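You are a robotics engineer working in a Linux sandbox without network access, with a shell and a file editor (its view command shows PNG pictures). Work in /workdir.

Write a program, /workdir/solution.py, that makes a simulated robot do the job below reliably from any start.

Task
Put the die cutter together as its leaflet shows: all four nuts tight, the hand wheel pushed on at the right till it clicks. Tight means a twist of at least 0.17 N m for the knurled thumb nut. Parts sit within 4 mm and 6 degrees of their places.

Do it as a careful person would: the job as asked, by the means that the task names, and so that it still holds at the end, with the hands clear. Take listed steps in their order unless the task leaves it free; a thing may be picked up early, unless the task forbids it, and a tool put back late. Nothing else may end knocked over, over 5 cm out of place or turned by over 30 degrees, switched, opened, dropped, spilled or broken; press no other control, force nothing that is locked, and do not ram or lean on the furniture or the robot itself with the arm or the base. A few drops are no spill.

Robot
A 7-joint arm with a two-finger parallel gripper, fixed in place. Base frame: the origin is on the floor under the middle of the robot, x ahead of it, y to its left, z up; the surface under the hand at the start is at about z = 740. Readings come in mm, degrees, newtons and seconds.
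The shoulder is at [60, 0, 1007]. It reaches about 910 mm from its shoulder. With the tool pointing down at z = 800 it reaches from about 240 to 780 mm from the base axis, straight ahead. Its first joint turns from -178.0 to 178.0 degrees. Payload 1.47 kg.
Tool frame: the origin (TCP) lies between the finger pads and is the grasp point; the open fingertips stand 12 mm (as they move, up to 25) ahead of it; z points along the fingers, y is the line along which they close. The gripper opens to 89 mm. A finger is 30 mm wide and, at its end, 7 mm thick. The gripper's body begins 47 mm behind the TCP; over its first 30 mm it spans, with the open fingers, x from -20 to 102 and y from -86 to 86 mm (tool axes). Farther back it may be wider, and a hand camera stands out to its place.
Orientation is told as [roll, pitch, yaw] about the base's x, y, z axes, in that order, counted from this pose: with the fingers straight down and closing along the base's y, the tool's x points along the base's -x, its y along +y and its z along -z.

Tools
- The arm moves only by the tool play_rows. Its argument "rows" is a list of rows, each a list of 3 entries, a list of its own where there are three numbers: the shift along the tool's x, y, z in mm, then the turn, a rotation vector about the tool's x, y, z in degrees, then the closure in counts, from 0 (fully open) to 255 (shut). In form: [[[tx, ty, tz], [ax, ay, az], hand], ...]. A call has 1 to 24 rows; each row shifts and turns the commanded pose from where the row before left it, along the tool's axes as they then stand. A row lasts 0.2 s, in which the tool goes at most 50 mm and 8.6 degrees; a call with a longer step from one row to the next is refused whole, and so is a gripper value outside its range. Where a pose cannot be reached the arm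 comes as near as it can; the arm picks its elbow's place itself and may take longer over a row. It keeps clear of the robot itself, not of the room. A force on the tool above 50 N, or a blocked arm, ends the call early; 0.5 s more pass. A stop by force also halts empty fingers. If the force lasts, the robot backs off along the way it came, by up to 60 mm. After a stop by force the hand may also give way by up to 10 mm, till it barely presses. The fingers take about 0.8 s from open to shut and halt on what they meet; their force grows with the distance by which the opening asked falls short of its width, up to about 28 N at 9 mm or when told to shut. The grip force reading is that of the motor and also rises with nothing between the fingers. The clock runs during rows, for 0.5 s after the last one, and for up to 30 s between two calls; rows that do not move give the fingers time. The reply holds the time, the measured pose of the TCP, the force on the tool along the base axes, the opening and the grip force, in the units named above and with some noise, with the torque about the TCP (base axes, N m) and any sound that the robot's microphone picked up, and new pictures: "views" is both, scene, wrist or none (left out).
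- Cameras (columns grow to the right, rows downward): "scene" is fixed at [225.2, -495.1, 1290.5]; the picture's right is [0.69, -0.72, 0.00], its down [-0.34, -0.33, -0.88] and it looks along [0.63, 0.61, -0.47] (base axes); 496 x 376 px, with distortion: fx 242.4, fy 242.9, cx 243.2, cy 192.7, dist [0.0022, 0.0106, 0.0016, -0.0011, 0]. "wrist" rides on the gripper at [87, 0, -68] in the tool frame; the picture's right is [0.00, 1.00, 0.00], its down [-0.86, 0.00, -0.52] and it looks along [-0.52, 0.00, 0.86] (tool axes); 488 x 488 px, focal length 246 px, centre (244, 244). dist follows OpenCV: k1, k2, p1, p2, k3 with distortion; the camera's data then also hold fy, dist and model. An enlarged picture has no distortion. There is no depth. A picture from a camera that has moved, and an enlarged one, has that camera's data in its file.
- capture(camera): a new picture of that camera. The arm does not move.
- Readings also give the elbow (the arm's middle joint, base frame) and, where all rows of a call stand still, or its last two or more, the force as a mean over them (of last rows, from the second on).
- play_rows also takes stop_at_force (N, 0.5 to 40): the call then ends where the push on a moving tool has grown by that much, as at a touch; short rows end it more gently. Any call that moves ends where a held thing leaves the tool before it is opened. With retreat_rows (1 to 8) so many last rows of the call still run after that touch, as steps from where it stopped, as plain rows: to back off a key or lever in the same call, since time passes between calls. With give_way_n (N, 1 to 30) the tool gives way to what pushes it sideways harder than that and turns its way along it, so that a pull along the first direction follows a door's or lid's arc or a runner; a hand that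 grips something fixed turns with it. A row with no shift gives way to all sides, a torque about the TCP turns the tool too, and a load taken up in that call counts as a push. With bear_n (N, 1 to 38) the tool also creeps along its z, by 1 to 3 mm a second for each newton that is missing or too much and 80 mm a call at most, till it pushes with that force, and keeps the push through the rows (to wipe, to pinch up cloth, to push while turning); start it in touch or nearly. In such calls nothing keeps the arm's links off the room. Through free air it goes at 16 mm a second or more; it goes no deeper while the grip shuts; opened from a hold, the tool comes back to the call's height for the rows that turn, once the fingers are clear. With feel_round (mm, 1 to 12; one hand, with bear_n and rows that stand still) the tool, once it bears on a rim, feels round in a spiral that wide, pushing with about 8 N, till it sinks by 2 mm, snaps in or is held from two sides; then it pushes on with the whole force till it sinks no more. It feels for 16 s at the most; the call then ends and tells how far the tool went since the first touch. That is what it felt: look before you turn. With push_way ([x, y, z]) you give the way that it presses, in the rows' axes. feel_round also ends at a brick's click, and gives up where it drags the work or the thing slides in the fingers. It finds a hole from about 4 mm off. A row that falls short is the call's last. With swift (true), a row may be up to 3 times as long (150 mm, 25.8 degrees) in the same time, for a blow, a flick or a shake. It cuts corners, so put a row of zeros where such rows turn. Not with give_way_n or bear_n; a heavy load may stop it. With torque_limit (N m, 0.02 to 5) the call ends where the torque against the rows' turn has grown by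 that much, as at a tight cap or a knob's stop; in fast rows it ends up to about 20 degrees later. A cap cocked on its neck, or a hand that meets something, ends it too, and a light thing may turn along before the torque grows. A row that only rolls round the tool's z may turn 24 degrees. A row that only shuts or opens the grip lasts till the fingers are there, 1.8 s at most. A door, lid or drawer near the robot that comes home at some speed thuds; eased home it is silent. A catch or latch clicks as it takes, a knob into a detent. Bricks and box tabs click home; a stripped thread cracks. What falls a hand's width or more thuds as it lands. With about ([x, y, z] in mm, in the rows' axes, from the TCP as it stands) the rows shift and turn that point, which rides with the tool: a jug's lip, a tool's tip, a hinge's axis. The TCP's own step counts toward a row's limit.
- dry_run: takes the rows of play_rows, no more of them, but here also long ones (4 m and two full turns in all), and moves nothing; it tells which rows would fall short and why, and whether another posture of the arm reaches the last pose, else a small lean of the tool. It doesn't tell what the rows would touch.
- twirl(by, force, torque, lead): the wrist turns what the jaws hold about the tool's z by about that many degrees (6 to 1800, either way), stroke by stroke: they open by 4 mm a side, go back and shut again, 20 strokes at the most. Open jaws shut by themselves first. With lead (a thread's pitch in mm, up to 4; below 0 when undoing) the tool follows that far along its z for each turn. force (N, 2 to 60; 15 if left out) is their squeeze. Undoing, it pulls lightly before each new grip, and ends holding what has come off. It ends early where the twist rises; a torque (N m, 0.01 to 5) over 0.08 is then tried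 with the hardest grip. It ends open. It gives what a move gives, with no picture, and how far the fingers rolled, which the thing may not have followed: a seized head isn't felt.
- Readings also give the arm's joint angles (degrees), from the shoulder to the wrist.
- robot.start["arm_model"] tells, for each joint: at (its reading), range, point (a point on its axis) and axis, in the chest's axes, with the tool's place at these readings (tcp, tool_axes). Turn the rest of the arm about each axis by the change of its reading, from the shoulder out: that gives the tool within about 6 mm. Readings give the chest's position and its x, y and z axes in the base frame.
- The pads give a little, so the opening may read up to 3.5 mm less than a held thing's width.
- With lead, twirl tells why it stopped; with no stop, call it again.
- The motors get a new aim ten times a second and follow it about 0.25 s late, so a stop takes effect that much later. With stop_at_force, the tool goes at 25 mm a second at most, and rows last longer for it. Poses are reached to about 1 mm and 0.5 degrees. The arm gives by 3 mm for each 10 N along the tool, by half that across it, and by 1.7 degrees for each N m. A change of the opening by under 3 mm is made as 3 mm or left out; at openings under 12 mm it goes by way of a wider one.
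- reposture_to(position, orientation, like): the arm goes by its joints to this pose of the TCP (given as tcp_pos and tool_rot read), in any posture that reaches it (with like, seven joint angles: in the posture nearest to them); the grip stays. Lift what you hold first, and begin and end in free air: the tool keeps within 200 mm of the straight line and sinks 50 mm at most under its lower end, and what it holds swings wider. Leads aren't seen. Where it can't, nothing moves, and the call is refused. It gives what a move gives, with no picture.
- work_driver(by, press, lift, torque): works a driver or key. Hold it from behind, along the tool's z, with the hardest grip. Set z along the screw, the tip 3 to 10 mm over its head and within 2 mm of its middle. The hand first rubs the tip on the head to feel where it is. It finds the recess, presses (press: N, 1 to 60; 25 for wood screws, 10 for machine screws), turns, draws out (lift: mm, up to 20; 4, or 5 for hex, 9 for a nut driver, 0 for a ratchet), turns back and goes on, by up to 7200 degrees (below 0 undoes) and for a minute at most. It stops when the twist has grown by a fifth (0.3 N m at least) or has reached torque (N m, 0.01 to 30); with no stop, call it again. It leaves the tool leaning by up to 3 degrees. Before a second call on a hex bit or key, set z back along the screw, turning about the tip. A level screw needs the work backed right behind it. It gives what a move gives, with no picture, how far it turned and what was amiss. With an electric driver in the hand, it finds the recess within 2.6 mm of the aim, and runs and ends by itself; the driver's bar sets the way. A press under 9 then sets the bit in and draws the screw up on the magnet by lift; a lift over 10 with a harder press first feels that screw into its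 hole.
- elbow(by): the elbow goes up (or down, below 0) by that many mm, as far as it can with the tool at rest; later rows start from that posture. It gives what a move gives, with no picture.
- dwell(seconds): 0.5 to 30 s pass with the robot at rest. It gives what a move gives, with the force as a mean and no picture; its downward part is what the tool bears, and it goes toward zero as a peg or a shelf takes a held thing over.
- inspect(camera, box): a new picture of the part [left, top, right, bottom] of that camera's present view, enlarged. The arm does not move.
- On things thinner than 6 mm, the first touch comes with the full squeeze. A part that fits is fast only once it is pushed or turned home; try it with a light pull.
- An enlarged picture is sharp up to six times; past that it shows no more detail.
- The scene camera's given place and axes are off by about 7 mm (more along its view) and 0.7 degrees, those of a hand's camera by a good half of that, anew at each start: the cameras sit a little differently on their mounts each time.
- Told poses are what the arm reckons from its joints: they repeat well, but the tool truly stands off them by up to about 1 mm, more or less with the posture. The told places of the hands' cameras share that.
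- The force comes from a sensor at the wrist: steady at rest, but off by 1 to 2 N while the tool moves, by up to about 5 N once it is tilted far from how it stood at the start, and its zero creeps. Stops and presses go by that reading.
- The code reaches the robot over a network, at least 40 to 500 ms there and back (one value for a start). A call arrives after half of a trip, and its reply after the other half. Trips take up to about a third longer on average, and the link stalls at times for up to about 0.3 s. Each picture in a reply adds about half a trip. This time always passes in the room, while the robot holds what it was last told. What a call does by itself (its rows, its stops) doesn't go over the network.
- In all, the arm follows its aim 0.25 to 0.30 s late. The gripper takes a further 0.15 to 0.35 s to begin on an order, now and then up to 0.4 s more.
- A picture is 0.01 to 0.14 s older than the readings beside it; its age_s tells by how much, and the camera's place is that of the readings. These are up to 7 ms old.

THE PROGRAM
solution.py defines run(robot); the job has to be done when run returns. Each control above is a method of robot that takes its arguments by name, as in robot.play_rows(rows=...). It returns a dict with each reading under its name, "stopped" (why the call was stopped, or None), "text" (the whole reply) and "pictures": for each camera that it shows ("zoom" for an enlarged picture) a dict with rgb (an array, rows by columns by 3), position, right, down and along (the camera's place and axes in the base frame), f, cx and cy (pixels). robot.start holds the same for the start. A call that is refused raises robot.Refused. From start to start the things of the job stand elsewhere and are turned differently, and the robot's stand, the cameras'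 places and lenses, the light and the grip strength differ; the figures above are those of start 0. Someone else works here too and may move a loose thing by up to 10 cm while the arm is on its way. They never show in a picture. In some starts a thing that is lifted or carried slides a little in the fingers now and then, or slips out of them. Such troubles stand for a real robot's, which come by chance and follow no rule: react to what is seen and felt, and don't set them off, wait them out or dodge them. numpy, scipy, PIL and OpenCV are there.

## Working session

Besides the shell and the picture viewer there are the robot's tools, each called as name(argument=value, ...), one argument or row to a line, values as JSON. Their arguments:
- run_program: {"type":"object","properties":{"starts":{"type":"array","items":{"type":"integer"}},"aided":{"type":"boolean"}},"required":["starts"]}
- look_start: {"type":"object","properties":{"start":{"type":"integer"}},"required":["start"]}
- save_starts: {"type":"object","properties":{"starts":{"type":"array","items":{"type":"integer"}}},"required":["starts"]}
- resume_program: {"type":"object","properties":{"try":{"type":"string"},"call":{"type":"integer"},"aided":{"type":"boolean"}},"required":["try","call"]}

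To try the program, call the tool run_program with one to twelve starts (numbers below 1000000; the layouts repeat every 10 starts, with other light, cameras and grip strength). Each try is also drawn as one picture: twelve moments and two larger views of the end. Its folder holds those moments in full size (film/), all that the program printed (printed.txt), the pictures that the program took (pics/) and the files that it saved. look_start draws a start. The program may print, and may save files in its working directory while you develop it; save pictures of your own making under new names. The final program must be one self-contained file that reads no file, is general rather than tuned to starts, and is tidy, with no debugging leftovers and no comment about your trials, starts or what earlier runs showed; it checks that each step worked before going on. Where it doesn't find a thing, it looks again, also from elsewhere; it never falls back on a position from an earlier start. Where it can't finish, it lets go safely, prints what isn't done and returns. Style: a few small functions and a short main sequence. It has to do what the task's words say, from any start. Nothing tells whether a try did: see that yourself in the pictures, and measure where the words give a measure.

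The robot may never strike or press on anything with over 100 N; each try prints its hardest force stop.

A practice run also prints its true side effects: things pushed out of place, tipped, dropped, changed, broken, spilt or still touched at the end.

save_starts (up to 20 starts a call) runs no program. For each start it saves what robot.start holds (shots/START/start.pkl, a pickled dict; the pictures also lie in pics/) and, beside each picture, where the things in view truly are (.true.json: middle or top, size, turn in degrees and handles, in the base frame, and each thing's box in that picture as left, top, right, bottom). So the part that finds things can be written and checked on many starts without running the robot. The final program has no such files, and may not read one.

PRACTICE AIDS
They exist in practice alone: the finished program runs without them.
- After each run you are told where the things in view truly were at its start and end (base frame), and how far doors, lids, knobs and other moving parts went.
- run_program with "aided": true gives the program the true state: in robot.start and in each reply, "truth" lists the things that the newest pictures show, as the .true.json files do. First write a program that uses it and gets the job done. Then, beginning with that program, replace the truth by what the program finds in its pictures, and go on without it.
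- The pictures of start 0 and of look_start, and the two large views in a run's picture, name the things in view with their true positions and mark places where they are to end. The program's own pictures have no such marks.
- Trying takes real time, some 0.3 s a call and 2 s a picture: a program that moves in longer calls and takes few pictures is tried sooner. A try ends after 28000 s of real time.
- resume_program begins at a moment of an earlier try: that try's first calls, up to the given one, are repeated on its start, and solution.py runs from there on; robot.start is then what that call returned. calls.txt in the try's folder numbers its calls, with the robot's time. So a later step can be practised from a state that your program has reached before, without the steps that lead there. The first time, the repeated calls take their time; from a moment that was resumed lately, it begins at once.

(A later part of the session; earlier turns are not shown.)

View /workdir/tmp/m.png

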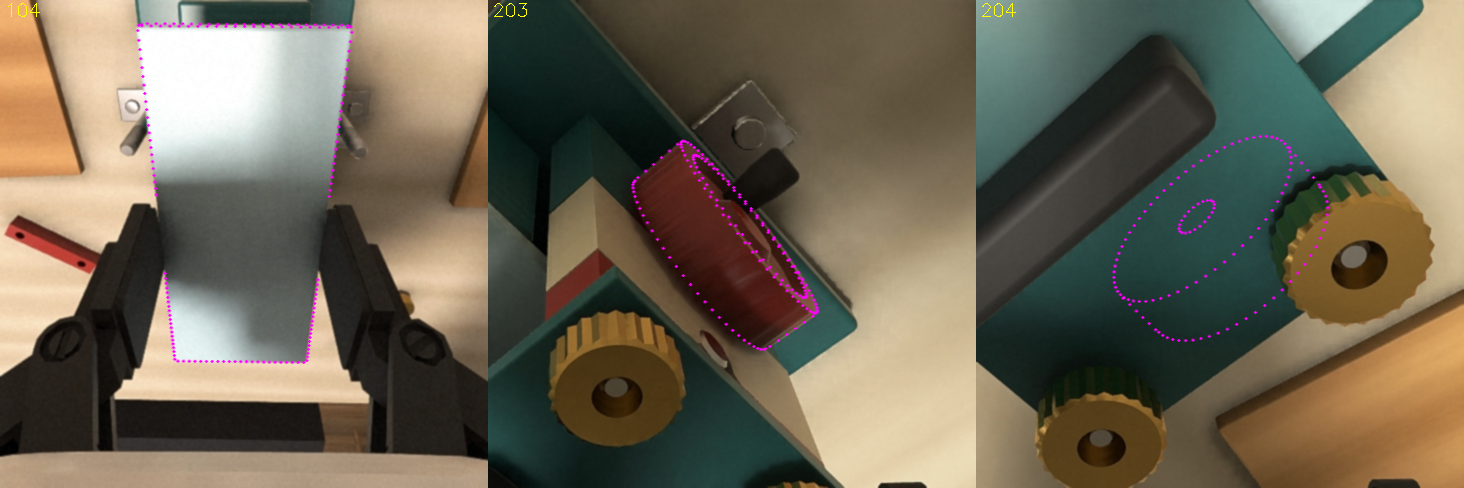

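```bash
cd /workdir && wc -l src/*.py && cat src/1_geometry.py src/2_models.py src/3_kinds.py
```

```text
  171 src/1_geometry.py
   72 src/2_models.py
   67 src/3_kinds.py
  111 src/4_vision.py
  114 src/5_search.py
  152 src/6_arm.py
  135 src/7_bench.py
  103 src/8_plan.py
  242 src/9_job.py
 1167 total
"""Puts the die cutter together as its leaflet shows.

Parts are found by matching wire models to the wrist camera's pictures. Poses are
4x4 matrices in the robot's base frame; lengths are in mm and angles in degrees.
"""
import re
from functools import cache
from itertools import product

import cv2
import numpy as np
from numpy.linalg import inv, norm
from scipy import ndimage
from scipy.spatial import KDTree
from scipy.spatial.transform import Rotation

TABLE = 740.0
BOARD = 748.0
UP = np.array([0.0, 0.0, 1.0])
SIGNS = (1, -1)


class Trouble(Exception):
    """A step did not work."""


# ------------------------------------------------------------------ geometry

def frame(position=(0, 0, 0), axes=np.eye(3)):
    pose = np.eye(4)
    pose[:3, :3], pose[:3, 3] = axes, position
    return pose


def shift(x=0, y=0, z=0):
    return frame((x, y, z))


def turn(axes, degrees):
    return frame(axes=Rotation.from_euler(axes, degrees, degrees=True).as_matrix())


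def nudge(change):
    """The pose for a shift and a rotation vector."""
    return frame(change[:3], Rotation.from_rotvec(change[3:], degrees=True).as_matrix())


def difference(a, b):
    """The shift and the rotation vector that lead from pose a to pose b, in a's axes."""
    step = inv(a) @ b
    return np.r_[step[:3, 3], Rotation.from_matrix(step[:3, :3]).as_rotvec(degrees=True)]


def apply(pose, points):
    return points @ pose[:3, :3].T + pose[:3, 3]


def unit(vectors):
    return vectors / np.maximum(norm(vectors, axis=-1, keepdims=True), 1e-9)


def angle(a, b):
    return np.degrees(np.arccos(np.clip(unit(a) @ unit(b), -1, 1)))


def swing(a, b):
    """The shortest rotation that takes direction a to direction b, as a vector."""
    return unit(np.cross(a, b)) * angle(a, b)


def spaced(low, high, step):
    return np.linspace(low, high, int(np.ceil((high - low) / step)) + 1)


def grid(*ticks):
    return np.stack(np.meshgrid(*ticks, indexing="ij"), -1).astype(float)


def line(a, b):
    """Rows of (point, direction) along a straight edge."""
    a, b = np.array(a, float), np.array(b, float)
    count = max(1, int(norm(b - a) / 2.5))
    share = (np.arange(count)[:, None] + 0.5) / count
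    return np.hstack([a + (b - a) * share, np.tile(unit(b - a), (count, 1))])


def ring(centre, radius, axis=2):
    """Rows of (point, direction) along a round edge."""
    t = np.linspace(0, 2 * np.pi, 12 + int(2 * radius), endpoint=False)[:, None]
    u, v = np.eye(3)[(axis + 1) % 3], np.eye(3)[(axis + 2) % 3]
    return np.hstack([centre + radius * (np.cos(t) * u + np.sin(t) * v), np.cos(t) * v - np.sin(t) * u])


def box(x, y, z):
    """Lowest and highest corner, from a range or a half width along each axis."""
    return np.array([sorted(r) if np.ndim(r) else (-r, r) for r in (x, y, z)], float).T


def box_edges(corners):
    points = np.array(list(product(*corners.T)))
    return np.vstack([line(points[i], points[i + k]) for i in range(8) for k in (1, 2, 4) if not i & k])


class Shape:
    """A body made of boxes and of rods (centre, radius, axis, length), with its sharp edges."""

    def __init__(self, boxes=(), rods=(), edges=()):
        self.boxes = boxes
        self.rods = [(np.array(centre, float), *rest) for centre, *rest in rods]
        self.edges = np.vstack([np.zeros((0, 6)), *edges])
        self.bounds = self.skin(999).min(0) - 1, self.skin(999).max(0) + 1

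    @cache
    def skin(self, step=4.0):
        """Points all over the surface."""
        points = []
        for low, high in self.boxes:
            cells = grid(*[spaced(a, b, step) for a, b in zip(low, high)]).reshape(-1, 3)
            points.append(cells[((cells == low) | (cells == high)).any(1)])
        for centre, radius, axis, length in self.rods:
            along = np.eye(3)[axis]
            points += [ring(centre + s * along, radius, axis)[:, :3] for s in spaced(-length / 2, length / 2, step)]
            points += [ring(centre + s * along * length / 2, r, axis)[:, :3]
                       for s in SIGNS for r in np.arange(radius - step, 0, -step)]
        return np.vstack(points)

    def distance(self, points):
        """How far each point lies outside the body (below 0: inside)."""
        columns = np.ascontiguousarray(points.T)
        excess = [np.abs(columns - (low + high)[:, None] / 2) - (high - low)[:, None] / 2 for low, high in self.boxes]
        for centre, radius, axis, length in self.rods:
            local = columns - centre[:, None]
            excess.append(np.array([np.hypot(*np.delete(local, axis, 0)) - radius, np.abs(local[axis]) - length / 2]))
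        return np.min([norm(np.maximum(e, 0), axis=0) + np.minimum(e.max(0), 0) for e in excess], 0)

    def hides(self, points, eye, grow):
        """Which points the body, grown by that much, hides from the eye."""
        start = np.ascontiguousarray(points.T)
        ray = eye[:, None] - start + 1e-9

        def crosses(low, high, enter=0, leave=1):
            a, b = (low[:, None] - grow - start) / ray, (high[:, None] + grow - start) / ray
            return np.maximum(np.minimum(a, b).max(0), enter) < np.minimum(np.maximum(a, b).min(0), leave)

        hidden = np.zeros(len(points), bool)
        if not crosses(*self.bounds).any():
            return hidden
        for low, high in self.boxes:
            hidden |= crosses(low, high)
        for centre, radius, axis, length in self.rods:
            half, across = np.where(np.arange(3) == axis, length / 2, radius), np.arange(3) != axis
            offset, way = (start - centre[:, None])[across], ray[across]
            square, dot = (way * way).sum(0), (offset * way).sum(0)
            root = np.sqrt(np.maximum(dot * dot - square * ((offset * offset).sum(0) - (radius + grow) ** 2), 0))
            hidden |= crosses(centre - half, centre + half, np.maximum((-dot - root) / square, 0),
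                              np.minimum((-dot + root) / square, 1))
        return hidden

    def outline(self, eye):
        """The edges and contours that show from the eye, as rows of (point, direction)."""
        rows = [self.edges]
        for centre, radius, axis, length in self.rods:
            along = np.eye(3)[axis]
            out = (eye - centre) * (1 - along)
            cos = radius / max(norm(out), radius)
            for s in SIGNS:
                side = centre + radius * (cos * unit(out) + s * np.sqrt(1 - cos * cos) * np.cross(along, unit(out)))
                rows.append(line(side - along * length / 2, side + along * length / 2))
        rows = np.vstack(rows)
        return rows[~self.hides(rows[:, :3], eye, -0.2)]


# ------------------------------------------------------------------ the hand and the parts

def fingertip(width):
    """How far the fingertips stand ahead of the TCP at this opening."""
    return np.sqrt(55 ** 2 - (width / 2 - 9) ** 2) - 30


@cache
def fingers_shape(width):
    h, tip = width / 2, fingertip(width)
    return Shape([box(x, (s * h, s * (h + thickness)), (tip - back, tip - front)) for s in SIGNS
                  for x, thickness, front, back in ((15, 7, 0, 44), (10, 14, 5, 44), (10, 18, 25, 44), (18, 26, 44, 56))])


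@cache
def hand_shape(width):
    body = [box(20, 61 + width * 0.285, (-90, fingertip(width) - 56)), box(26, 54, (-62, -47)), box(38, 54, (-250, -62))]
    camera = [box((38, 110), 15, (-105, -74)), box((75, 110), 15, (-105, -60)), box((-60, -35), 30, (-115, -75))]
    return Shape(fingers_shape(width).boxes + body + camera)


def base_shape():
    slabs = [box(74.5, 64.6, (0, 10.8))] + [box((s * 38.5, s * 71.3), 29.4, (0, 66.2)) for s in SIGNS]
    rims = [edges[edges[:, 2] == slab[1, 2]] for slab, edges in zip(slabs, map(box_edges, slabs))]
    studs = [((x, y, 66), 2.85, 2, 110) for x, y in STUDS] + [((x, y, STUD_TOP - 1), 2.0, 2, 2) for x, y in STUDS]
    return Shape(slabs, studs, rims + [ring((x, y, STUD_TOP), 2.0) for x, y in STUDS])


def bar_shape(height, notch=0.0):
    """A cap or, with a notch for a shaft, a bearing block."""
    top = height / 2
    rim = box_edges(box(38, 7, top))
    holes = [ring((x, 0, z), 3.65) for x in (27, -27) for z in (top, -top)]
    if not notch:
        return Shape([box(38, 7, top)], edges=[rim, *holes])
    arcs = np.vstack([ring((0, y, top - notch + 5.2), 5.2, 1) for y in (7, -7)])
    lips = [line((x, 7, top), (x, -7, top)) for x in (7, -7)]
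    boxes = [box(38, 7, (-top, top - notch))] + [box((s * 6, s * 38), 7, top) for s in SIGNS]
    return Shape(boxes, edges=[rim[(np.abs(rim[:, 0]) > 7) | (rim[:, 2] < top)], *holes, *lips,
                               arcs[arcs[:, 2] < top - notch + 6]])


def roller_shape(right, left):
    ends = [ring((0, y, 0), r, 1) for y, r in ((31.7, 13.85), (-31.7, 13.85), (left, 4.55), (-right, 4.55))]
    return Shape(rods=[((0, 0, 0), 14, 1, 63.6), ((0, (left - right) / 2, 0), 4.7, 1, left + right)], edges=ends)


def plate_shape():
    return Shape([box(70, 29, 3)], edges=[box_edges(box(70, 29, 3))])


def bridge_shape():
    deck, handle = box(38, 52, (-13.5, -8.5)), box(25, 6, (-8.5, 13.5))
    holes = [ring((x, y, z), 3.65) for x, y in STUDS for z in (-13.5, -8.5)]
    return Shape([deck, handle], edges=[box_edges(deck), box_edges(handle), *holes])


def nut_shape():
    rims = [ring((0, 0, z), r) for z, r in ((7, 4.3), (7, 10.6), (-2, 11), (-7, 7), (-7, 4.3))]
    return Shape(rods=[((0, 0, 2.5), 11, 2, 9), ((0, 0, -4), 7, 2, 6)], edges=rims)


def wheel_shape():
    rims = [ring((0, y, 0), r, 1) for y, r in ((7.6, 26.85), (7.7, 5.4), (-7.6, 26.85), (-7.7, 22.3))]
    return Shape(rods=[((0, 0, 0), 27, 1, 15.4)], edges=rims)


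STUDS = [(27, 41), (-27, -41), (27, -41), (-27, 41)]
STUD_TOP = 123.2
BASE = base_shape()

# Ranges of redness, blueness and lightness against the table top (see tints).
TEAL = (-2.0, -0.11), (-2.0, 0.05), (-3.0, 0.25)
RED = (0.35, 2.0), (0.1, 3.0), (-3.0, 0.1)
BRASS = (-0.13, 0.45), (-1.0, -0.12), (-2.0, 0.5)
BLACK = (-0.14, 0.14), (-0.15, 0.2), (-4.0, -1.0)
PALE = (-0.14, 0.14), (-0.15, 0.17), (-1.15, 0.5)
BLUE = (-0.3, -0.06), (-0.2, 0.05), (-0.8, 0.5)
WOOD = (0.13, 0.33), (-0.1, 0.1), (-1.5, 0.3)
PAINTS = [TEAL, RED, BRASS, BLACK, PALE, BLUE, WOOD]

UPRIGHT, ON_SIDE, UPSIDE_DOWN = turn("x", 0), turn("x", 90), turn("x", 180)
HALF_TURN = [turn("z", 0), turn("z", 180)]


class Kind:
    """What is known of a part: its looks, how it can lie, and where fingers can take it.

    A pinch is (middle, turn about z of the closing line from y, width). The first pinch is the
    one to fit the part with. Twins are the turns that leave the part looking the same.
    """

    def __init__(self, name, shape, paint, rests, twins, pinches, axis=None, leans=(0,)):
        self.name, self.shape, self.paint, self.rests = name, shape, paint, rests
        self.pinches, self.axis, self.leans = pinches, axis, leans
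        spins = [0] if axis is None else range(0, 360, 15)
        self.twins = [twin @ turn("xyz"[axis or 0], spin) for twin in twins for spin in spins]

    def tilt(self, pose):
        """How far the part is from standing the right way up."""
        return min(angle((pose @ twin)[:3, 2], UP) for twin in self.twins)

    def period(self, rest):
        """The least turn about the vertical after which the part, lying so, looks the same."""
        return next(yaw for yaw in (15, 180, 360)
                    if any(np.allclose(turn("z", yaw) @ rest, rest @ twin) for twin in self.twins))

    def lying(self, rest, level):
        """The pose that a rest gives on a surface at that level."""
        return shift(z=level - apply(rest, self.shape.skin())[:, 2].min()) @ rest


def block(name, height, notch, paint):
    return Kind(name, bar_shape(height, notch), paint, [UPRIGHT, ON_SIDE, UPSIDE_DOWN], HALF_TURN,
                [((0, 0, height / 2 - 5), 0, 14), ((0, 0, height / 2 - 10), 90, 76), ((0, 0, 0), 90, 76)])


FLIPS = HALF_TURN + [turn("x", 180), turn("y", 180)]
TALL = block("tall block", 46, 10.5, TEAL)
SHORT = block("short block", 37, 10.5, PALE)
CAP = Kind("cap", bar_shape(12), RED, [UPRIGHT, ON_SIDE], FLIPS, [((0, 0, 1.5), 0, 14), ((0, 0, 0), 90, 76)])
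DRIVE = Kind("drive roller", roller_shape(64.3, 48.6), BLACK, [UPRIGHT], [UPRIGHT], [((0, 0, 0), 90, 28)], axis=1)
STEEL = Kind("steel roller", roller_shape(49, 49), PALE, [UPRIGHT], HALF_TURN, [((0, 0, 0), 90, 28)], axis=1)
PLATE = Kind("cutting plate", plate_shape(), BLUE, [UPRIGHT], FLIPS, [((x, 0, 0), 0, 58) for x in (0, 35)],
             leans=(0, 4, -4, 6, -6))
BRIDGE = Kind("bridge", bridge_shape(), TEAL, [UPRIGHT], HALF_TURN, [((0, 0, 4), 0, 12), ((0, 0, 4), 90, 50)])
NUT = Kind("nut", nut_shape(), BRASS, [UPRIGHT, turn("x", 35), ON_SIDE, UPSIDE_DOWN], [UPRIGHT],
           [((0, 0, 2.5), 0, 22)], axis=2)
WHEEL = Kind("hand wheel", wheel_shape(), RED, [UPRIGHT, ON_SIDE, turn("x", -90)], [UPRIGHT],
             [((0, -7, 0), 90, 54)], axis=1, leans=(20, -20))

# The leaflet's steps: each part with its place on the base.
STEPS = ([(TALL, shift(0, y, 35)) for y in (41, -41)] + [(DRIVE, shift(z=52.5)), (PLATE, shift(z=69.3))]
         + [(SHORT, shift(0, y, 76.5)) for y in (41, -41)] + [(STEEL, shift(z=89.5))]
         + [(CAP, shift(0, y, 101)) for y in (41, -41)] + [(BRIDGE, shift(z=120.5))]
         + [(NUT, shift(x, y, 126)) for x, y in STUDS] + [(WHEEL, shift(0, -58.5, 52.5))])
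THREAD = 7.0  # how far a nut runs down from where it is set on
```

```bash
cd /workdir && cat src/4_vision.py src/5_search.py
```

```text
# ------------------------------------------------------------------ seeing

CAMERA = frame((86.7, 0, -67.55)) @ turn("y", -31.16) @ turn("z", 90)


class View:
    """A picture of the wrist camera, with the hand that stands in it."""

    def __init__(self, picture, width, mount):
        axes = Rotation.from_matrix(np.column_stack([picture[k] for k in ("right", "down", "along")]))
        self.told = frame(picture["position"], axes.as_matrix())
        self.camera = self.told @ mount
        self.focal, self.centre = picture["f"], np.array([picture["cx"], picture["cy"]]) - 0.5
        self.image = cv2.GaussianBlur(np.ascontiguousarray(picture["rgb"], np.uint8), (0, 0), 0.8)
        self.fingers = fingers_shape(round(width)), self.told @ inv(CAMERA)

    @property
    def eye(self):
        return self.camera[:3, 3]

    def project(self, points):
        local = self.camera[:3, :3].T @ points.reshape(-1, 3).T - (self.eye @ self.camera[:3, :3])[:, None]
        pixels = self.centre[:, None] + self.focal * local[:2] / np.maximum(local[2], 1)
        return np.stack(pixels, -1).reshape(*points.shape[:-1], 2)

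    def colours(self, points):
        """The colours at a two-dimensional array of points."""
        return cv2.remap(self.image, self.project(points).astype(np.float32), None, cv2.INTER_LINEAR,
                         borderMode=cv2.BORDER_REPLICATE).astype(np.float32)

    def shows(self, points, others=()):
        """Which points are in the picture and behind neither the hand nor the other things."""
        pixels = self.project(points)
        shown = ((pixels > 3) & (pixels < np.array(self.image.shape[1::-1]) - 4)).all(1)
        shown &= pixels[:, 1] < self.centre[1] + 0.76 * self.focal
        for shape, pose in self.fingers, *others:
            back = inv(pose)
            shown[shown] = ~shape.hides(apply(back, points[shown]), apply(back, self.eye), 0.7)
        return shown


def find_edges(view, shape, pose, reach, others):
    """For points of a shape's outline: their normals, the offset to the edge seen, its clearness."""
    rows = shape.outline(apply(inv(pose), view.eye))
    points, ways = apply(pose, rows[:, :3]), rows[:, 3:] @ pose[:3, :3].T
    normals = np.cross(ways, unit(points - view.eye))
    keep = view.shows(points, others) & (norm(normals, axis=1) > 0.2)
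    points, ways, normals = points[keep], ways[keep], unit(normals[keep])
    if not len(points):
        return points, normals, np.zeros(0), np.zeros(0)
    step = 0.7 * norm(points.mean(0) - view.eye) / view.focal
    offsets = np.arange(-int(reach / step) - 3, int(reach / step) + 4) * step
    across = points[:, None] + normals[:, None] * offsets[:, None]
    profile = sum(view.colours(across + ways[:, None] * k * step) for k in (-3, -1.5, 0, 1.5, 3)) / 5
    slope = np.sqrt(np.square(profile[:, 2:] - profile[:, :-2]) @ np.ones(3)) / (profile[:, 1:-1] @ np.ones(3) / 3 + 40)
    before, middle, after = slope[:, :-2], slope[:, 1:-1], slope[:, 2:]
    merit = ((middle >= before) & (middle > after)) * np.sqrt(middle) * np.exp(-(offsets[2:-2] / reach) ** 2)
    best = np.arange(len(points)), merit.argmax(1)
    a, b, c = before[best], middle[best], after[best]
    offset = offsets[2:-2][best[1]] + step * np.clip((a - c) / np.minimum(2 * (a - 2 * b + c), -1e-9), -0.5, 0.5)
    return points, normals, offset, np.clip((b - 0.02) / 0.05, 0, 1) * (merit[best] > 0)


def pull(pose, points, normals):
    """How far the points move along their normals for a small nudge of the pose."""
    return np.hstack([normals @ pose[:3, :3], np.radians(np.cross(points - pose[:3, 3], normals)) @ pose[:3, :3]])


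def fit(views, shape, guess, spread, reaches=(4, 3, 2, 1.5, 1, 1), others=()):
    """The pose whose outline lies best on the edges seen; spread tells how far off the guess may be."""
    pose, firmness = guess, 1 / np.square(spread)
    for reach in reaches:
        points, normals, offset, clearness = map(np.concatenate, zip(*[
            find_edges(view, shape, pose, reach, others) for view in views]))
        slopes = pull(pose, points, normals)
        weighted = slopes.T * clearness / (1 + (2.5 * offset / reach) ** 2)
        pose = pose @ nudge(np.linalg.solve(weighted @ slopes + np.diag(firmness),
                                            weighted @ offset + firmness * difference(pose, guess)))
    return pose


def support(views, shape, pose, others=()):
    """The share of the outline that lies on an edge; edges of a rare direction count for more."""
    hits, total = 0, 3
    for view in views:
        _, normals, offset, clearness = find_edges(view, shape, pose, 1.5, others)
        slack = 0.4 + 0.5 * norm(pose[:3, 3] - view.eye) / view.focal
        bins = np.round(np.arctan2(*(normals @ view.camera[:3, :2]).T) / np.pi * 8).astype(int) % 8
        weights = np.bincount(bins)[bins] ** -0.4
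        hits, total = hits + weights @ (clearness * (np.abs(offset) < slack)), total + weights.sum()
    return hits / total


def calibrate(views, base):
    """The base's pose and the camera's true place on its mount, from views of the base."""
    mount = np.eye(4)
    firmness = np.diag([0, 0, 1e6, 1e6, 1e6, 0, 0.05, 0.05, 0.05, 1, 1, 1])
    for reach in (12, 12, 10, 10, 8, 8, 6, 5, 4, 3, 3, 2, 2, 1.5, 1.5, 1, 1):
        normal, push = firmness.copy(), np.zeros(12)
        for view in views:
            points, normals, offset, clearness = find_edges(view, BASE, base, reach, ())
            slopes = np.hstack([pull(base, points, normals), -pull(view.camera, points, normals)])
            weighted = slopes.T * clearness / (1 + (2.5 * offset / reach) ** 2)
            normal, push = normal + weighted @ slopes, push + weighted @ offset
        change = np.linalg.solve(normal, push)
        base, mount = base @ nudge(change[:6]), mount @ nudge(change[6:])
        for view in views:
            view.camera = view.told @ mount
    return base, mount


def tints(colours, table):
    """Redness, blueness and lightness of colours, measured against the colour of the table."""
    red, green, blue = np.moveaxis(np.log((colours + 8) / (table + 8)), -1, 0)
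    return red - green, blue - green + 1.3 * (red - green), green


def painted(tint, paint):
    return np.all([(low < value) & (value < high) for value, (low, high) in zip(tint, paint)], 0)


def edge_layers(image):
    """For eight directions, how clearly a sharp edge runs that way near each pixel."""
    light = np.log(image + 30)
    fine, coarse = cv2.GaussianBlur(light, (0, 0), 0.6), cv2.GaussianBlur(light, (0, 0), 2.5)
    dx, dy = np.gradient(fine - 0.9 * coarse, axis=(0, 1))
    wave = np.sum((dx + 1j * dy) ** 2, 2)
    clear = np.clip((np.sqrt(np.abs(wave)) - 0.012) / 0.03, 0, 1)
    layers = [clear * np.maximum(-np.cos(np.angle(wave) - k * np.pi / 4), 0) ** 2 for k in range(8)]
    layers = cv2.blur(np.dstack(layers).astype(np.float32), (4, 4))
    return 1.5 * layers - 0.8 * layers.mean(2, keepdims=True)


class Relief:
    """Edges and paints of several views, laid over each other level by level on a 2 mm grid."""

    def __init__(self, views, low, high, table, others):
        self.cells = grid(*[np.arange(a - 80, b + 80, 2) for a, b in zip(low, high)])
        self.sheets, self.levels = [], {}
        for view in views:
            radius = 1.3 * (view.eye[2] - TABLE)
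            first = np.maximum(self.cells[0, 0], view.eye[:2] - radius)
            last = np.minimum(self.cells[-1, -1], view.eye[:2] + radius)
            if (last - first).min() < 20:
                continue
            points = grid(*map(np.arange, first, last), [760])[:, :, 0]
            image, points = view.colours(points), points[::2, ::2]
            shown = view.shows(points.reshape(-1, 3), others).reshape(points.shape[:2])
            shown = ndimage.binary_erosion(shown & (norm(points[..., :2] - view.eye[:2], axis=2) < radius))
            tint = tints(image[::2, ::2], table)
            layers = np.dstack([edge_layers(image)[::2, ::2], *[painted(tint, p) for p in PAINTS], shown])
            self.sheets.append((view.eye, first, ((layers * 120 + 60) * shown[..., None]).round().astype(np.uint8)))

    def level(self, z):
        """The layers of all views, averaged on the plane at height z; 60 stands for 0 and 180 for 1."""
        z = 4 * round(z / 4)
        if z not in self.levels:
            total = np.zeros((*self.cells.shape[:2], 9 + len(PAINTS)), np.uint16)
            for eye, first, layers in self.sheets:
                where = (eye[:2] + (self.cells - eye[:2]) * (eye[2] - 760) / (eye[2] - z) - first) / 2
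                total += cv2.remap(layers, where[..., ::-1].astype(np.float32), None, cv2.INTER_LINEAR)
            count = total[..., -1] / 180 + 0.3
            self.levels[z] = [((total[..., k] + 18) / count).round().astype(np.uint8) for k in range(8 + len(PAINTS))]
        return self.levels[z]

    def painted(self, paint, z):
        """The share of the views that show that paint on the plane at height z."""
        return self.level(z)[8 + PAINTS.index(paint)] / 120 - 0.5

    def mean(self, points, layer):
        """The mean of a layer at those points, for every shift of the points over the grid."""
        rows, columns = np.array(self.cells.shape[:2]) - 80
        total = np.zeros((rows, columns), np.float32)
        for (i, j), z in zip(np.round(points[:, :2] / 2).astype(int).clip(-40, 40) + 40, points[:, 2]):
            cv2.accumulate(self.level(z)[layer][i:i + rows, j:j + columns], total)
        return total / (120 * len(points)) - 0.5

    def match(self, kind, pose):
        """How well a part in that pose fits, for every shift over the grid."""
        rows = kind.shape.outline(apply(inv(pose), 1e5 * UP))
        ways = rows[:, 3:] @ pose[:3, :3].T
        flat = np.flatnonzero(np.abs(ways[:, 2]) < 0.8)
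        flat = flat[::1 + len(flat) // 90]
        bins = np.round(np.arctan2(ways[flat, 1], ways[flat, 0]) / np.pi * 8).astype(int) % 8
        points, weights = apply(pose, rows[flat, :3]), (np.bincount(bins) ** 0.6).astype(np.float32)
        edges = sum(weights[k] * self.mean(points[bins == k], k) for k in np.unique(bins)) / weights.sum()
        paint = self.mean(apply(pose, body_points(kind)[:15]), 8 + PAINTS.index(kind.paint))
        return edges * np.sqrt(np.maximum(paint, 0))

    def guesses(self, kind, rests, levels):
        """Likely poses for a kind of part, the likeliest first."""
        found = []
        for rest, level in product(rests, levels):
            poses = [turn("z", yaw) @ kind.lying(rest, level) for yaw in np.arange(0, kind.period(rest), 9)]
            best, choice = 0, 0
            for k, pose in enumerate(poses):
                score = self.match(kind, pose)
                best, choice = np.maximum(score, best), np.where(score > best, k, choice)
            for i, j in np.argwhere((best == ndimage.maximum_filter(best, 7)) & (best > 0.07)):
                pose = shift(*self.cells[i + 40, j + 40]) @ poses[choice[i, j]]
                found.append((best[i, j] * plausibility(kind, pose), pose))
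        return [pose for _, pose in sorted(found, key=lambda entry: -entry[0])]


def plausibility(kind, pose):
    """Parts mostly stand the right way up."""
    return 1.0 if kind.tilt(pose) < 20 else 0.93


@cache
def body_points(kind):
    """Some points just inside the part."""
    skin = kind.shape.skin()
    points = grid(*map(spaced, skin.min(0) + 2, skin.max(0) - 2, [3] * 3)).reshape(-1, 3)
    return np.random.default_rng(0).permutation(points[kind.shape.distance(points) < -1.5])[:60]


def likeness(views, kind, pose, table, others):
    """From 0 to 1: how well edges and paint bear out that the part lies there."""
    points = apply(pose, body_points(kind))
    paint = np.concatenate([painted(tints(view.colours(points[None])[0], table), kind.paint)[view.shows(points, others)]
                            for view in views])
    return support(views, kind.shape, pose, others) * min(1, 2 * paint.sum() / (len(paint) + 1))
```

```bash
cd /workdir && cat src/6_arm.py src/7_bench.py
```

```text
# ------------------------------------------------------------------ moving

SHOULDER = np.array([60.0, 0.0, 1007.0])
DOWN = turn("y", 180)
CRUISE = 905.0
OVER_ALL = 884.0


def azimuth(position):
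    return np.degrees(np.arctan2(position[1] - SHOULDER[1], position[0] - SHOULDER[0]))


def tool_pose(position, yaw, lean=(0, 0, 0)):
    """The tool pointing down, turned by yaw and then leant by a rotation vector."""
    return nudge(np.r_[position, lean]) @ turn("z", yaw) @ DOWN


def tool_numbers(pose):
    """Position, yaw and lean of a tool pose, with a yaw that the last joint reaches without a jump."""
    lean = swing(-UP, pose[:3, 2])
    level = nudge(np.r_[0, 0, 0, -lean]) @ pose @ DOWN
    bearing = azimuth(pose[:3, 3])
    return np.r_[pose[:3, 3], (np.degrees(np.arctan2(level[1, 0], level[0, 0])) - bearing) % 360 + bearing, lean]


def overreach(pose):
    """By how much the wrist would have to stand too far from the shoulder."""
    way = SHOULDER - apply(pose, -247 * UP)
    along = way @ pose[:3, 2]
    return np.hypot(along, norm(way - along * pose[:3, 2]) - 76) - 636


def within_reach(pose):
    """The pose, drawn in toward the robot as far as needed."""
    while overreach(pose) > 0:
        pose = shift(*2 * unit(SHOULDER[:2] - pose[:2, 3])) @ pose
    return pose


def reachable(pose):
    numbers = tool_numbers(pose)
    return (abs(numbers[3] - azimuth(numbers) - 180) < 160 - 0.7 * norm(numbers[4:]) and norm(numbers[4:]) < 62
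            and overreach(pose) < 0 and overreach(shift(z=50) @ pose) < 0
            and norm(apply(pose, -247 * UP)[:2] - SHOULDER[:2]) > 220)


class Arm:
    """The robot, told in tool poses, with its camera and its load (a thing in the tool's frame)."""

    def __init__(self, robot):
        self.robot, self.now = robot, robot.start
        self.closure, self.offset, self.mount = 0, np.zeros(3), np.eye(4)
        self.load, self.clicked = None, False

    @property
    def pose(self):
        return frame(self.now["tcp_pos"] - self.offset) @ turn("xyz", self.now["tool_rot"]) @ DOWN

    @property
    def width(self):
        return self.now["width"]

    def call(self, control, **arguments):
        try:
            return getattr(self.robot, control)(**arguments)
        except self.robot.Refused as refusal:
            raise Trouble(f"the robot refused: {refusal}") from None

    def act(self, control, **arguments):
        """Runs a control that moves the arm; tells why it was stopped, if it was."""
        self.now = self.call(control, **arguments)
        stopped = self.now["stopped"] or ""
        self.clicked |= bool(re.search("heard:.*(snap|click)", self.now["text"]))
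        if self.load and ("left the tool" in stopped or self.width < 2):
            name, self.load = self.load.kind.name, None
            raise Trouble(f"the {name} slipped out of the fingers")
        return stopped

    def play(self, steps, **options):
        """Runs steps of (shift, turn); tells why they were stopped, if they were."""
        rows = [[list(map(float, step[:3])), list(map(float, step[3:])), self.closure] for step in steps]
        for first in range(0, len(rows), 24):
            stopped = self.act("play_rows", rows=rows[first:first + 24], views="none", **options)
            if stopped:
                return stopped

    def rest(self, rows=2):
        self.play(np.zeros((rows, 6)))

    def open_to(self, width):
        self.closure = int(np.clip(np.interp(width, (0, 8, 19, 40, 68, 88.8), (255, 230, 200, 140, 60, 0)), 0, 255))
        self.rest(1)

    def glide(self, goal, stride=40, **options):
        """Goes straight to a pose, so many mm a row; tells why it was stopped, if it was."""
        start, end = tool_numbers(self.pose), tool_numbers(goal)
        count = int(max(norm((end - start)[:3]) / stride, norm((end - start)[3:]) / 7.5)) + 1
        path = [self.pose] + [within_reach(tool_pose(n[:3], n[3], n[4:])) for n in np.linspace(start, end, count + 1)[1:]]
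        return self.play([difference(a, b) for a, b in zip(path, path[1:])], **options)

    def move(self, goal, stride=40):
        """Goes to a pose through free air."""
        stopped = self.glide(goal, stride)
        if stopped:
            raise Trouble(f"a move was stopped: {stopped}")
        if norm(self.pose[:3, 3] - within_reach(goal)[:3, 3]) > 15:
            raise Trouble("the arm did not get where it was sent")

    def settle(self, goal):
        """Goes to a pose that is near, and once more if it ends far off."""
        for _ in range(3):
            if np.abs(difference(self.pose, goal)).max() < 0.8:
                return
            self.move(goal, 10)

    def hang(self, pose):
        """How far hand and load reach below the TCP in that pose."""
        points = hand_shape(round(self.width)).skin(999)
        if self.load:
            points = np.vstack([points, apply(self.load.pose, self.load.kind.shape.skin())])
        return -(points @ pose[2, :3]).min()

    def travel(self, goal):
        """Goes to a pose over everything on the table, and slowly with a load."""
        height, stride = OVER_ALL + max(self.hang(self.pose), self.hang(goal)), 20 if self.load else 40
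        for pose in self.pose, goal:
            if pose[2, 3] < height - 3:
                self.move(shift(z=height - pose[2, 3]) @ pose, stride)
        self.move(goal, stride)

    def reposture(self, position, yaw):
        """Goes to a pose with the elbow up and the wrist untwisted."""
        like = [azimuth(position), 0, 0, 110, 0, 70, 180 - yaw + azimuth(position)]
        self.act("reposture_to", position=list(map(float, position)), orientation=[0, 0, float(yaw)],
                 like=list(map(float, like)))

    def look(self, centre=None, size=0):
        """A view of all that is before the camera, or an enlarged one of so many mm round a point."""
        self.rest(1)
        if centre is None:
            picture = self.call("capture", camera="wrist")["pictures"]["wrist"]
        else:
            local = apply(inv(self.pose @ CAMERA @ self.mount), centre)
            half = np.clip(123 * size / max(local[2], 1), 41, 244)
            middle = np.clip(244 + 246 * local[:2] / local[2], half, 488 - half)
            corners = np.r_[middle - half, middle + half].tolist()
            picture = self.call("inspect", camera="wrist", box=corners)["pictures"]["zoom"]
        view = View(picture, self.width, self.mount)
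        self.offset = self.now["tcp_pos"] - (view.told @ inv(CAMERA))[:3, 3]
        return view


# ------------------------------------------------------------------ what is on the table

SURE = 0.45
LEVELS = TABLE, BOARD + 2


class Thing:
    def __init__(self, kind, pose, score=1.0):
        self.kind, self.pose, self.score = kind, pose, score

    @property
    def place(self):
        return self.pose[:3, 3]

    def overlaps(self, other):
        points = apply(inv(other.pose) @ self.pose, body_points(self.kind))
        return np.mean(other.kind.shape.distance(points) < 0) > 0.05 or norm(self.place - other.place) < 12


class Bench:
    """The cutter's base, the parts on it, the parts still loose, and the boards they lie on."""

    def __init__(self, arm):
        self.arm, self.loose, self.fitted, self.ghosts = arm, [], [], []
        views = sweep(arm, 0)
        self.table = table_colour(views)
        self.base = find_base(arm, views, self.table)
        self.take_stock(views)

    def machine(self):
        return [(BASE, self.base)] + [(thing.kind.shape, thing.pose) for thing in self.fitted]

    def take_stock(self, views):
        """Finds the boards and every part that is still to be fitted."""
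        low, high = np.array([270, self.base[1, 3] - 400]), np.array([880, self.base[1, 3] + 540])
        relief = Relief(views, low, high, self.table, self.machine())
        wood = ndimage.binary_opening(relief.painted(WOOD, BOARD) > 0.4, iterations=3)
        wood = ndimage.binary_closing(wood, np.ones((31, 31)))
        self.boards = np.insert(relief.cells[::2, ::2][wood[::2, ::2]], 2, BOARD, axis=1)
        needed = [kind for kind, _ in STEPS[len(self.fitted):]]
        found = [thing for kind in dict.fromkeys(needed)
                 for thing in self.find(kind, needed.count(kind), relief, views)]
        self.loose = []
        for thing in sorted(found, key=lambda thing: -thing.score):
            if thing.kind in needed and thing.score > 0.33 and not any(map(thing.overlaps, self.loose)):
                self.loose.append(thing)
                needed.remove(thing.kind)

    def find(self, kind, count, relief, views):
        """Things that may be parts of that kind; it goes on till so many are beyond doubt."""
        things, certain = [], []
        for guess in relief.guesses(kind, kind.rests, LEVELS)[:30 + 15 * count]:
            if len(certain) < count and not any(map(Thing(kind, guess).overlaps, certain)):
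                thing = self.refine(kind, guess, views)
                thing.score *= 0.7 ** sum(ghost.kind is kind and ghost.overlaps(thing) for ghost in self.ghosts)
                things.append(thing)
                if thing.score > 0.65 and not any(map(thing.overlaps, certain)):
                    certain.append(thing)
        return things

    def refine(self, kind, guess, views, reaches=(5, 4, 3, 2, 2, 1.5, 1.5)):
        """The thing that the best views show near a guess, with a score for how sure that is."""
        views = [view for view in views if view.shows(guess[None, :3, 3], self.machine())[0]] or views[:1]
        views = sorted(views, key=lambda view: norm(view.eye - guess[:3, 3]) / view.focal)[:4]
        pose = fit(views, kind.shape, guess, [3, 3, 3, 5, 5, 5], reaches, self.machine())
        skin = apply(pose, kind.shape.skin())
        gap = min(shape.distance(apply(inv(place), skin)).min() for shape, place in self.machine())
        resting = gap > -3 and skin[:, 2].min() > TABLE - 4 and (gap < 3 or skin[:, 2].min() < BOARD + 12)
        score = likeness(views, kind, pose, self.table, self.machine()) * plausibility(kind, pose)
        return Thing(kind, pose, score * (1 if resting and len(views) > 1 else 0.6))

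    def search(self, near, views, radius, rests, levels, tries=10):
        """The best match for a thing within so many mm of it, leaving out parts known to be others."""
        relief = Relief(views, near.place[:2] - radius, near.place[:2] + radius, self.table, self.machine())
        guesses = [near.pose] + relief.guesses(near.kind, rests, levels)[:tries]
        things = [self.refine(near.kind, guess, views) for guess in guesses]
        things = [thing for thing in things if not any(map(thing.overlaps, self.loose + self.fitted))]
        return max(things, key=lambda thing: thing.score, default=Thing(near.kind, near.pose, 0))

    def cloud(self, centre, radius=190):
        """Points on everything near a place that the hand has to keep off."""
        things = self.machine() + [(thing.kind.shape, thing.pose) for thing in self.loose]
        leaflet = grid(np.arange(0, 330, 8), np.arange(-260, 260, 8)).reshape(-1, 2) @ [[0.55, 0, 0.83], [0, 1, 0]]
        points = np.vstack([self.boards, apply(self.base @ shift(x=225), leaflet)]
                           + [apply(pose, shape.skin()) for shape, pose in things])
        return points[norm(points[:, :2] - centre[:2], axis=1) < radius]


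def sweep(arm, aside):
    """Views of the whole table, from places that lie so many degrees further round."""
    views = []
    arm.travel(shift(z=max(0, 950 - arm.pose[2, 3])) @ arm.pose)
    arm.open_to(89)
    for radius, bearings, side in ((350, range(-46, 65, 22), 90), (520, range(58, -43, -20), 270),
                                   (665, range(-34, 60, 13), 90)):
        for bearing in np.add(bearings, aside):
            place = SHOULDER + apply(turn("z", bearing), np.array([radius, 0, -57]))
            arm.travel(tool_pose(place, bearing + side))
            views.append(arm.look())
    return views


def table_colour(views):
    points = grid(np.arange(300, 440, 6), np.arange(-200, 400, 6), [TABLE]).reshape(-1, 3)
    return np.median(np.vstack([view.colours(points[None])[0][view.shows(points)] for view in views]), 0)


def find_base(arm, views, table):
    """Finds the cutter's base as the largest teal patch, and sets the camera right by it."""
    relief = Relief(views, (350, -300), (750, 400), table, ())
    teal = ndimage.gaussian_filter(relief.painted(TEAL, TABLE + 24), 20)[40:-40, 40:-40]
    spot = relief.cells[40:-40, 40:-40][np.unravel_index(teal.argmax(), teal.shape)]
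    middle, close = np.r_[spot, TABLE + 60], []
    for yaw, lean, distance in ((90, 0, 230), (90, 25, 290), (180, -20, 230), (180, 0, 290), (270, 25, 260), (270, 0, 210)):
        tool = tool_pose((0, 0, 0), yaw) @ turn("y", -lean)
        arm.travel(shift(*middle - apply(tool @ CAMERA @ turn("x", 10), distance * UP)) @ tool)
        close.append(arm.look(middle, 230))
    guesses = [shift(*spot + step, TABLE) @ turn("z", yaw) for step in grid([-12, 0, 12], [-12, 0, 12]).reshape(-1, 2)
               for yaw in (-12, 0, 12)]
    guesses = [fit(close[::2], BASE, guess, [9, 9, 0.01, 0.01, 0.01, 9], (12, 10, 8)) for guess in guesses]
    guess = min(guesses, key=lambda pose: misfit(close, pose))
    base, arm.mount = calibrate(close + [view for view in views if norm(view.eye - middle) < 330], guess)
    for view in views:
        view.camera = view.told @ arm.mount
    if support(close, BASE, base) < SURE:
        raise Trouble("the cutter's base was not found")
    return base


def misfit(views, base):
    """How far the edges seen lie from the base's outline, on average."""
    found = [find_edges(view, BASE, base, 12, ())[2:] for view in views]
    return np.mean(np.concatenate([np.where(clear > 0.5, np.abs(offset), 12) for offset, clear in found]))
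```

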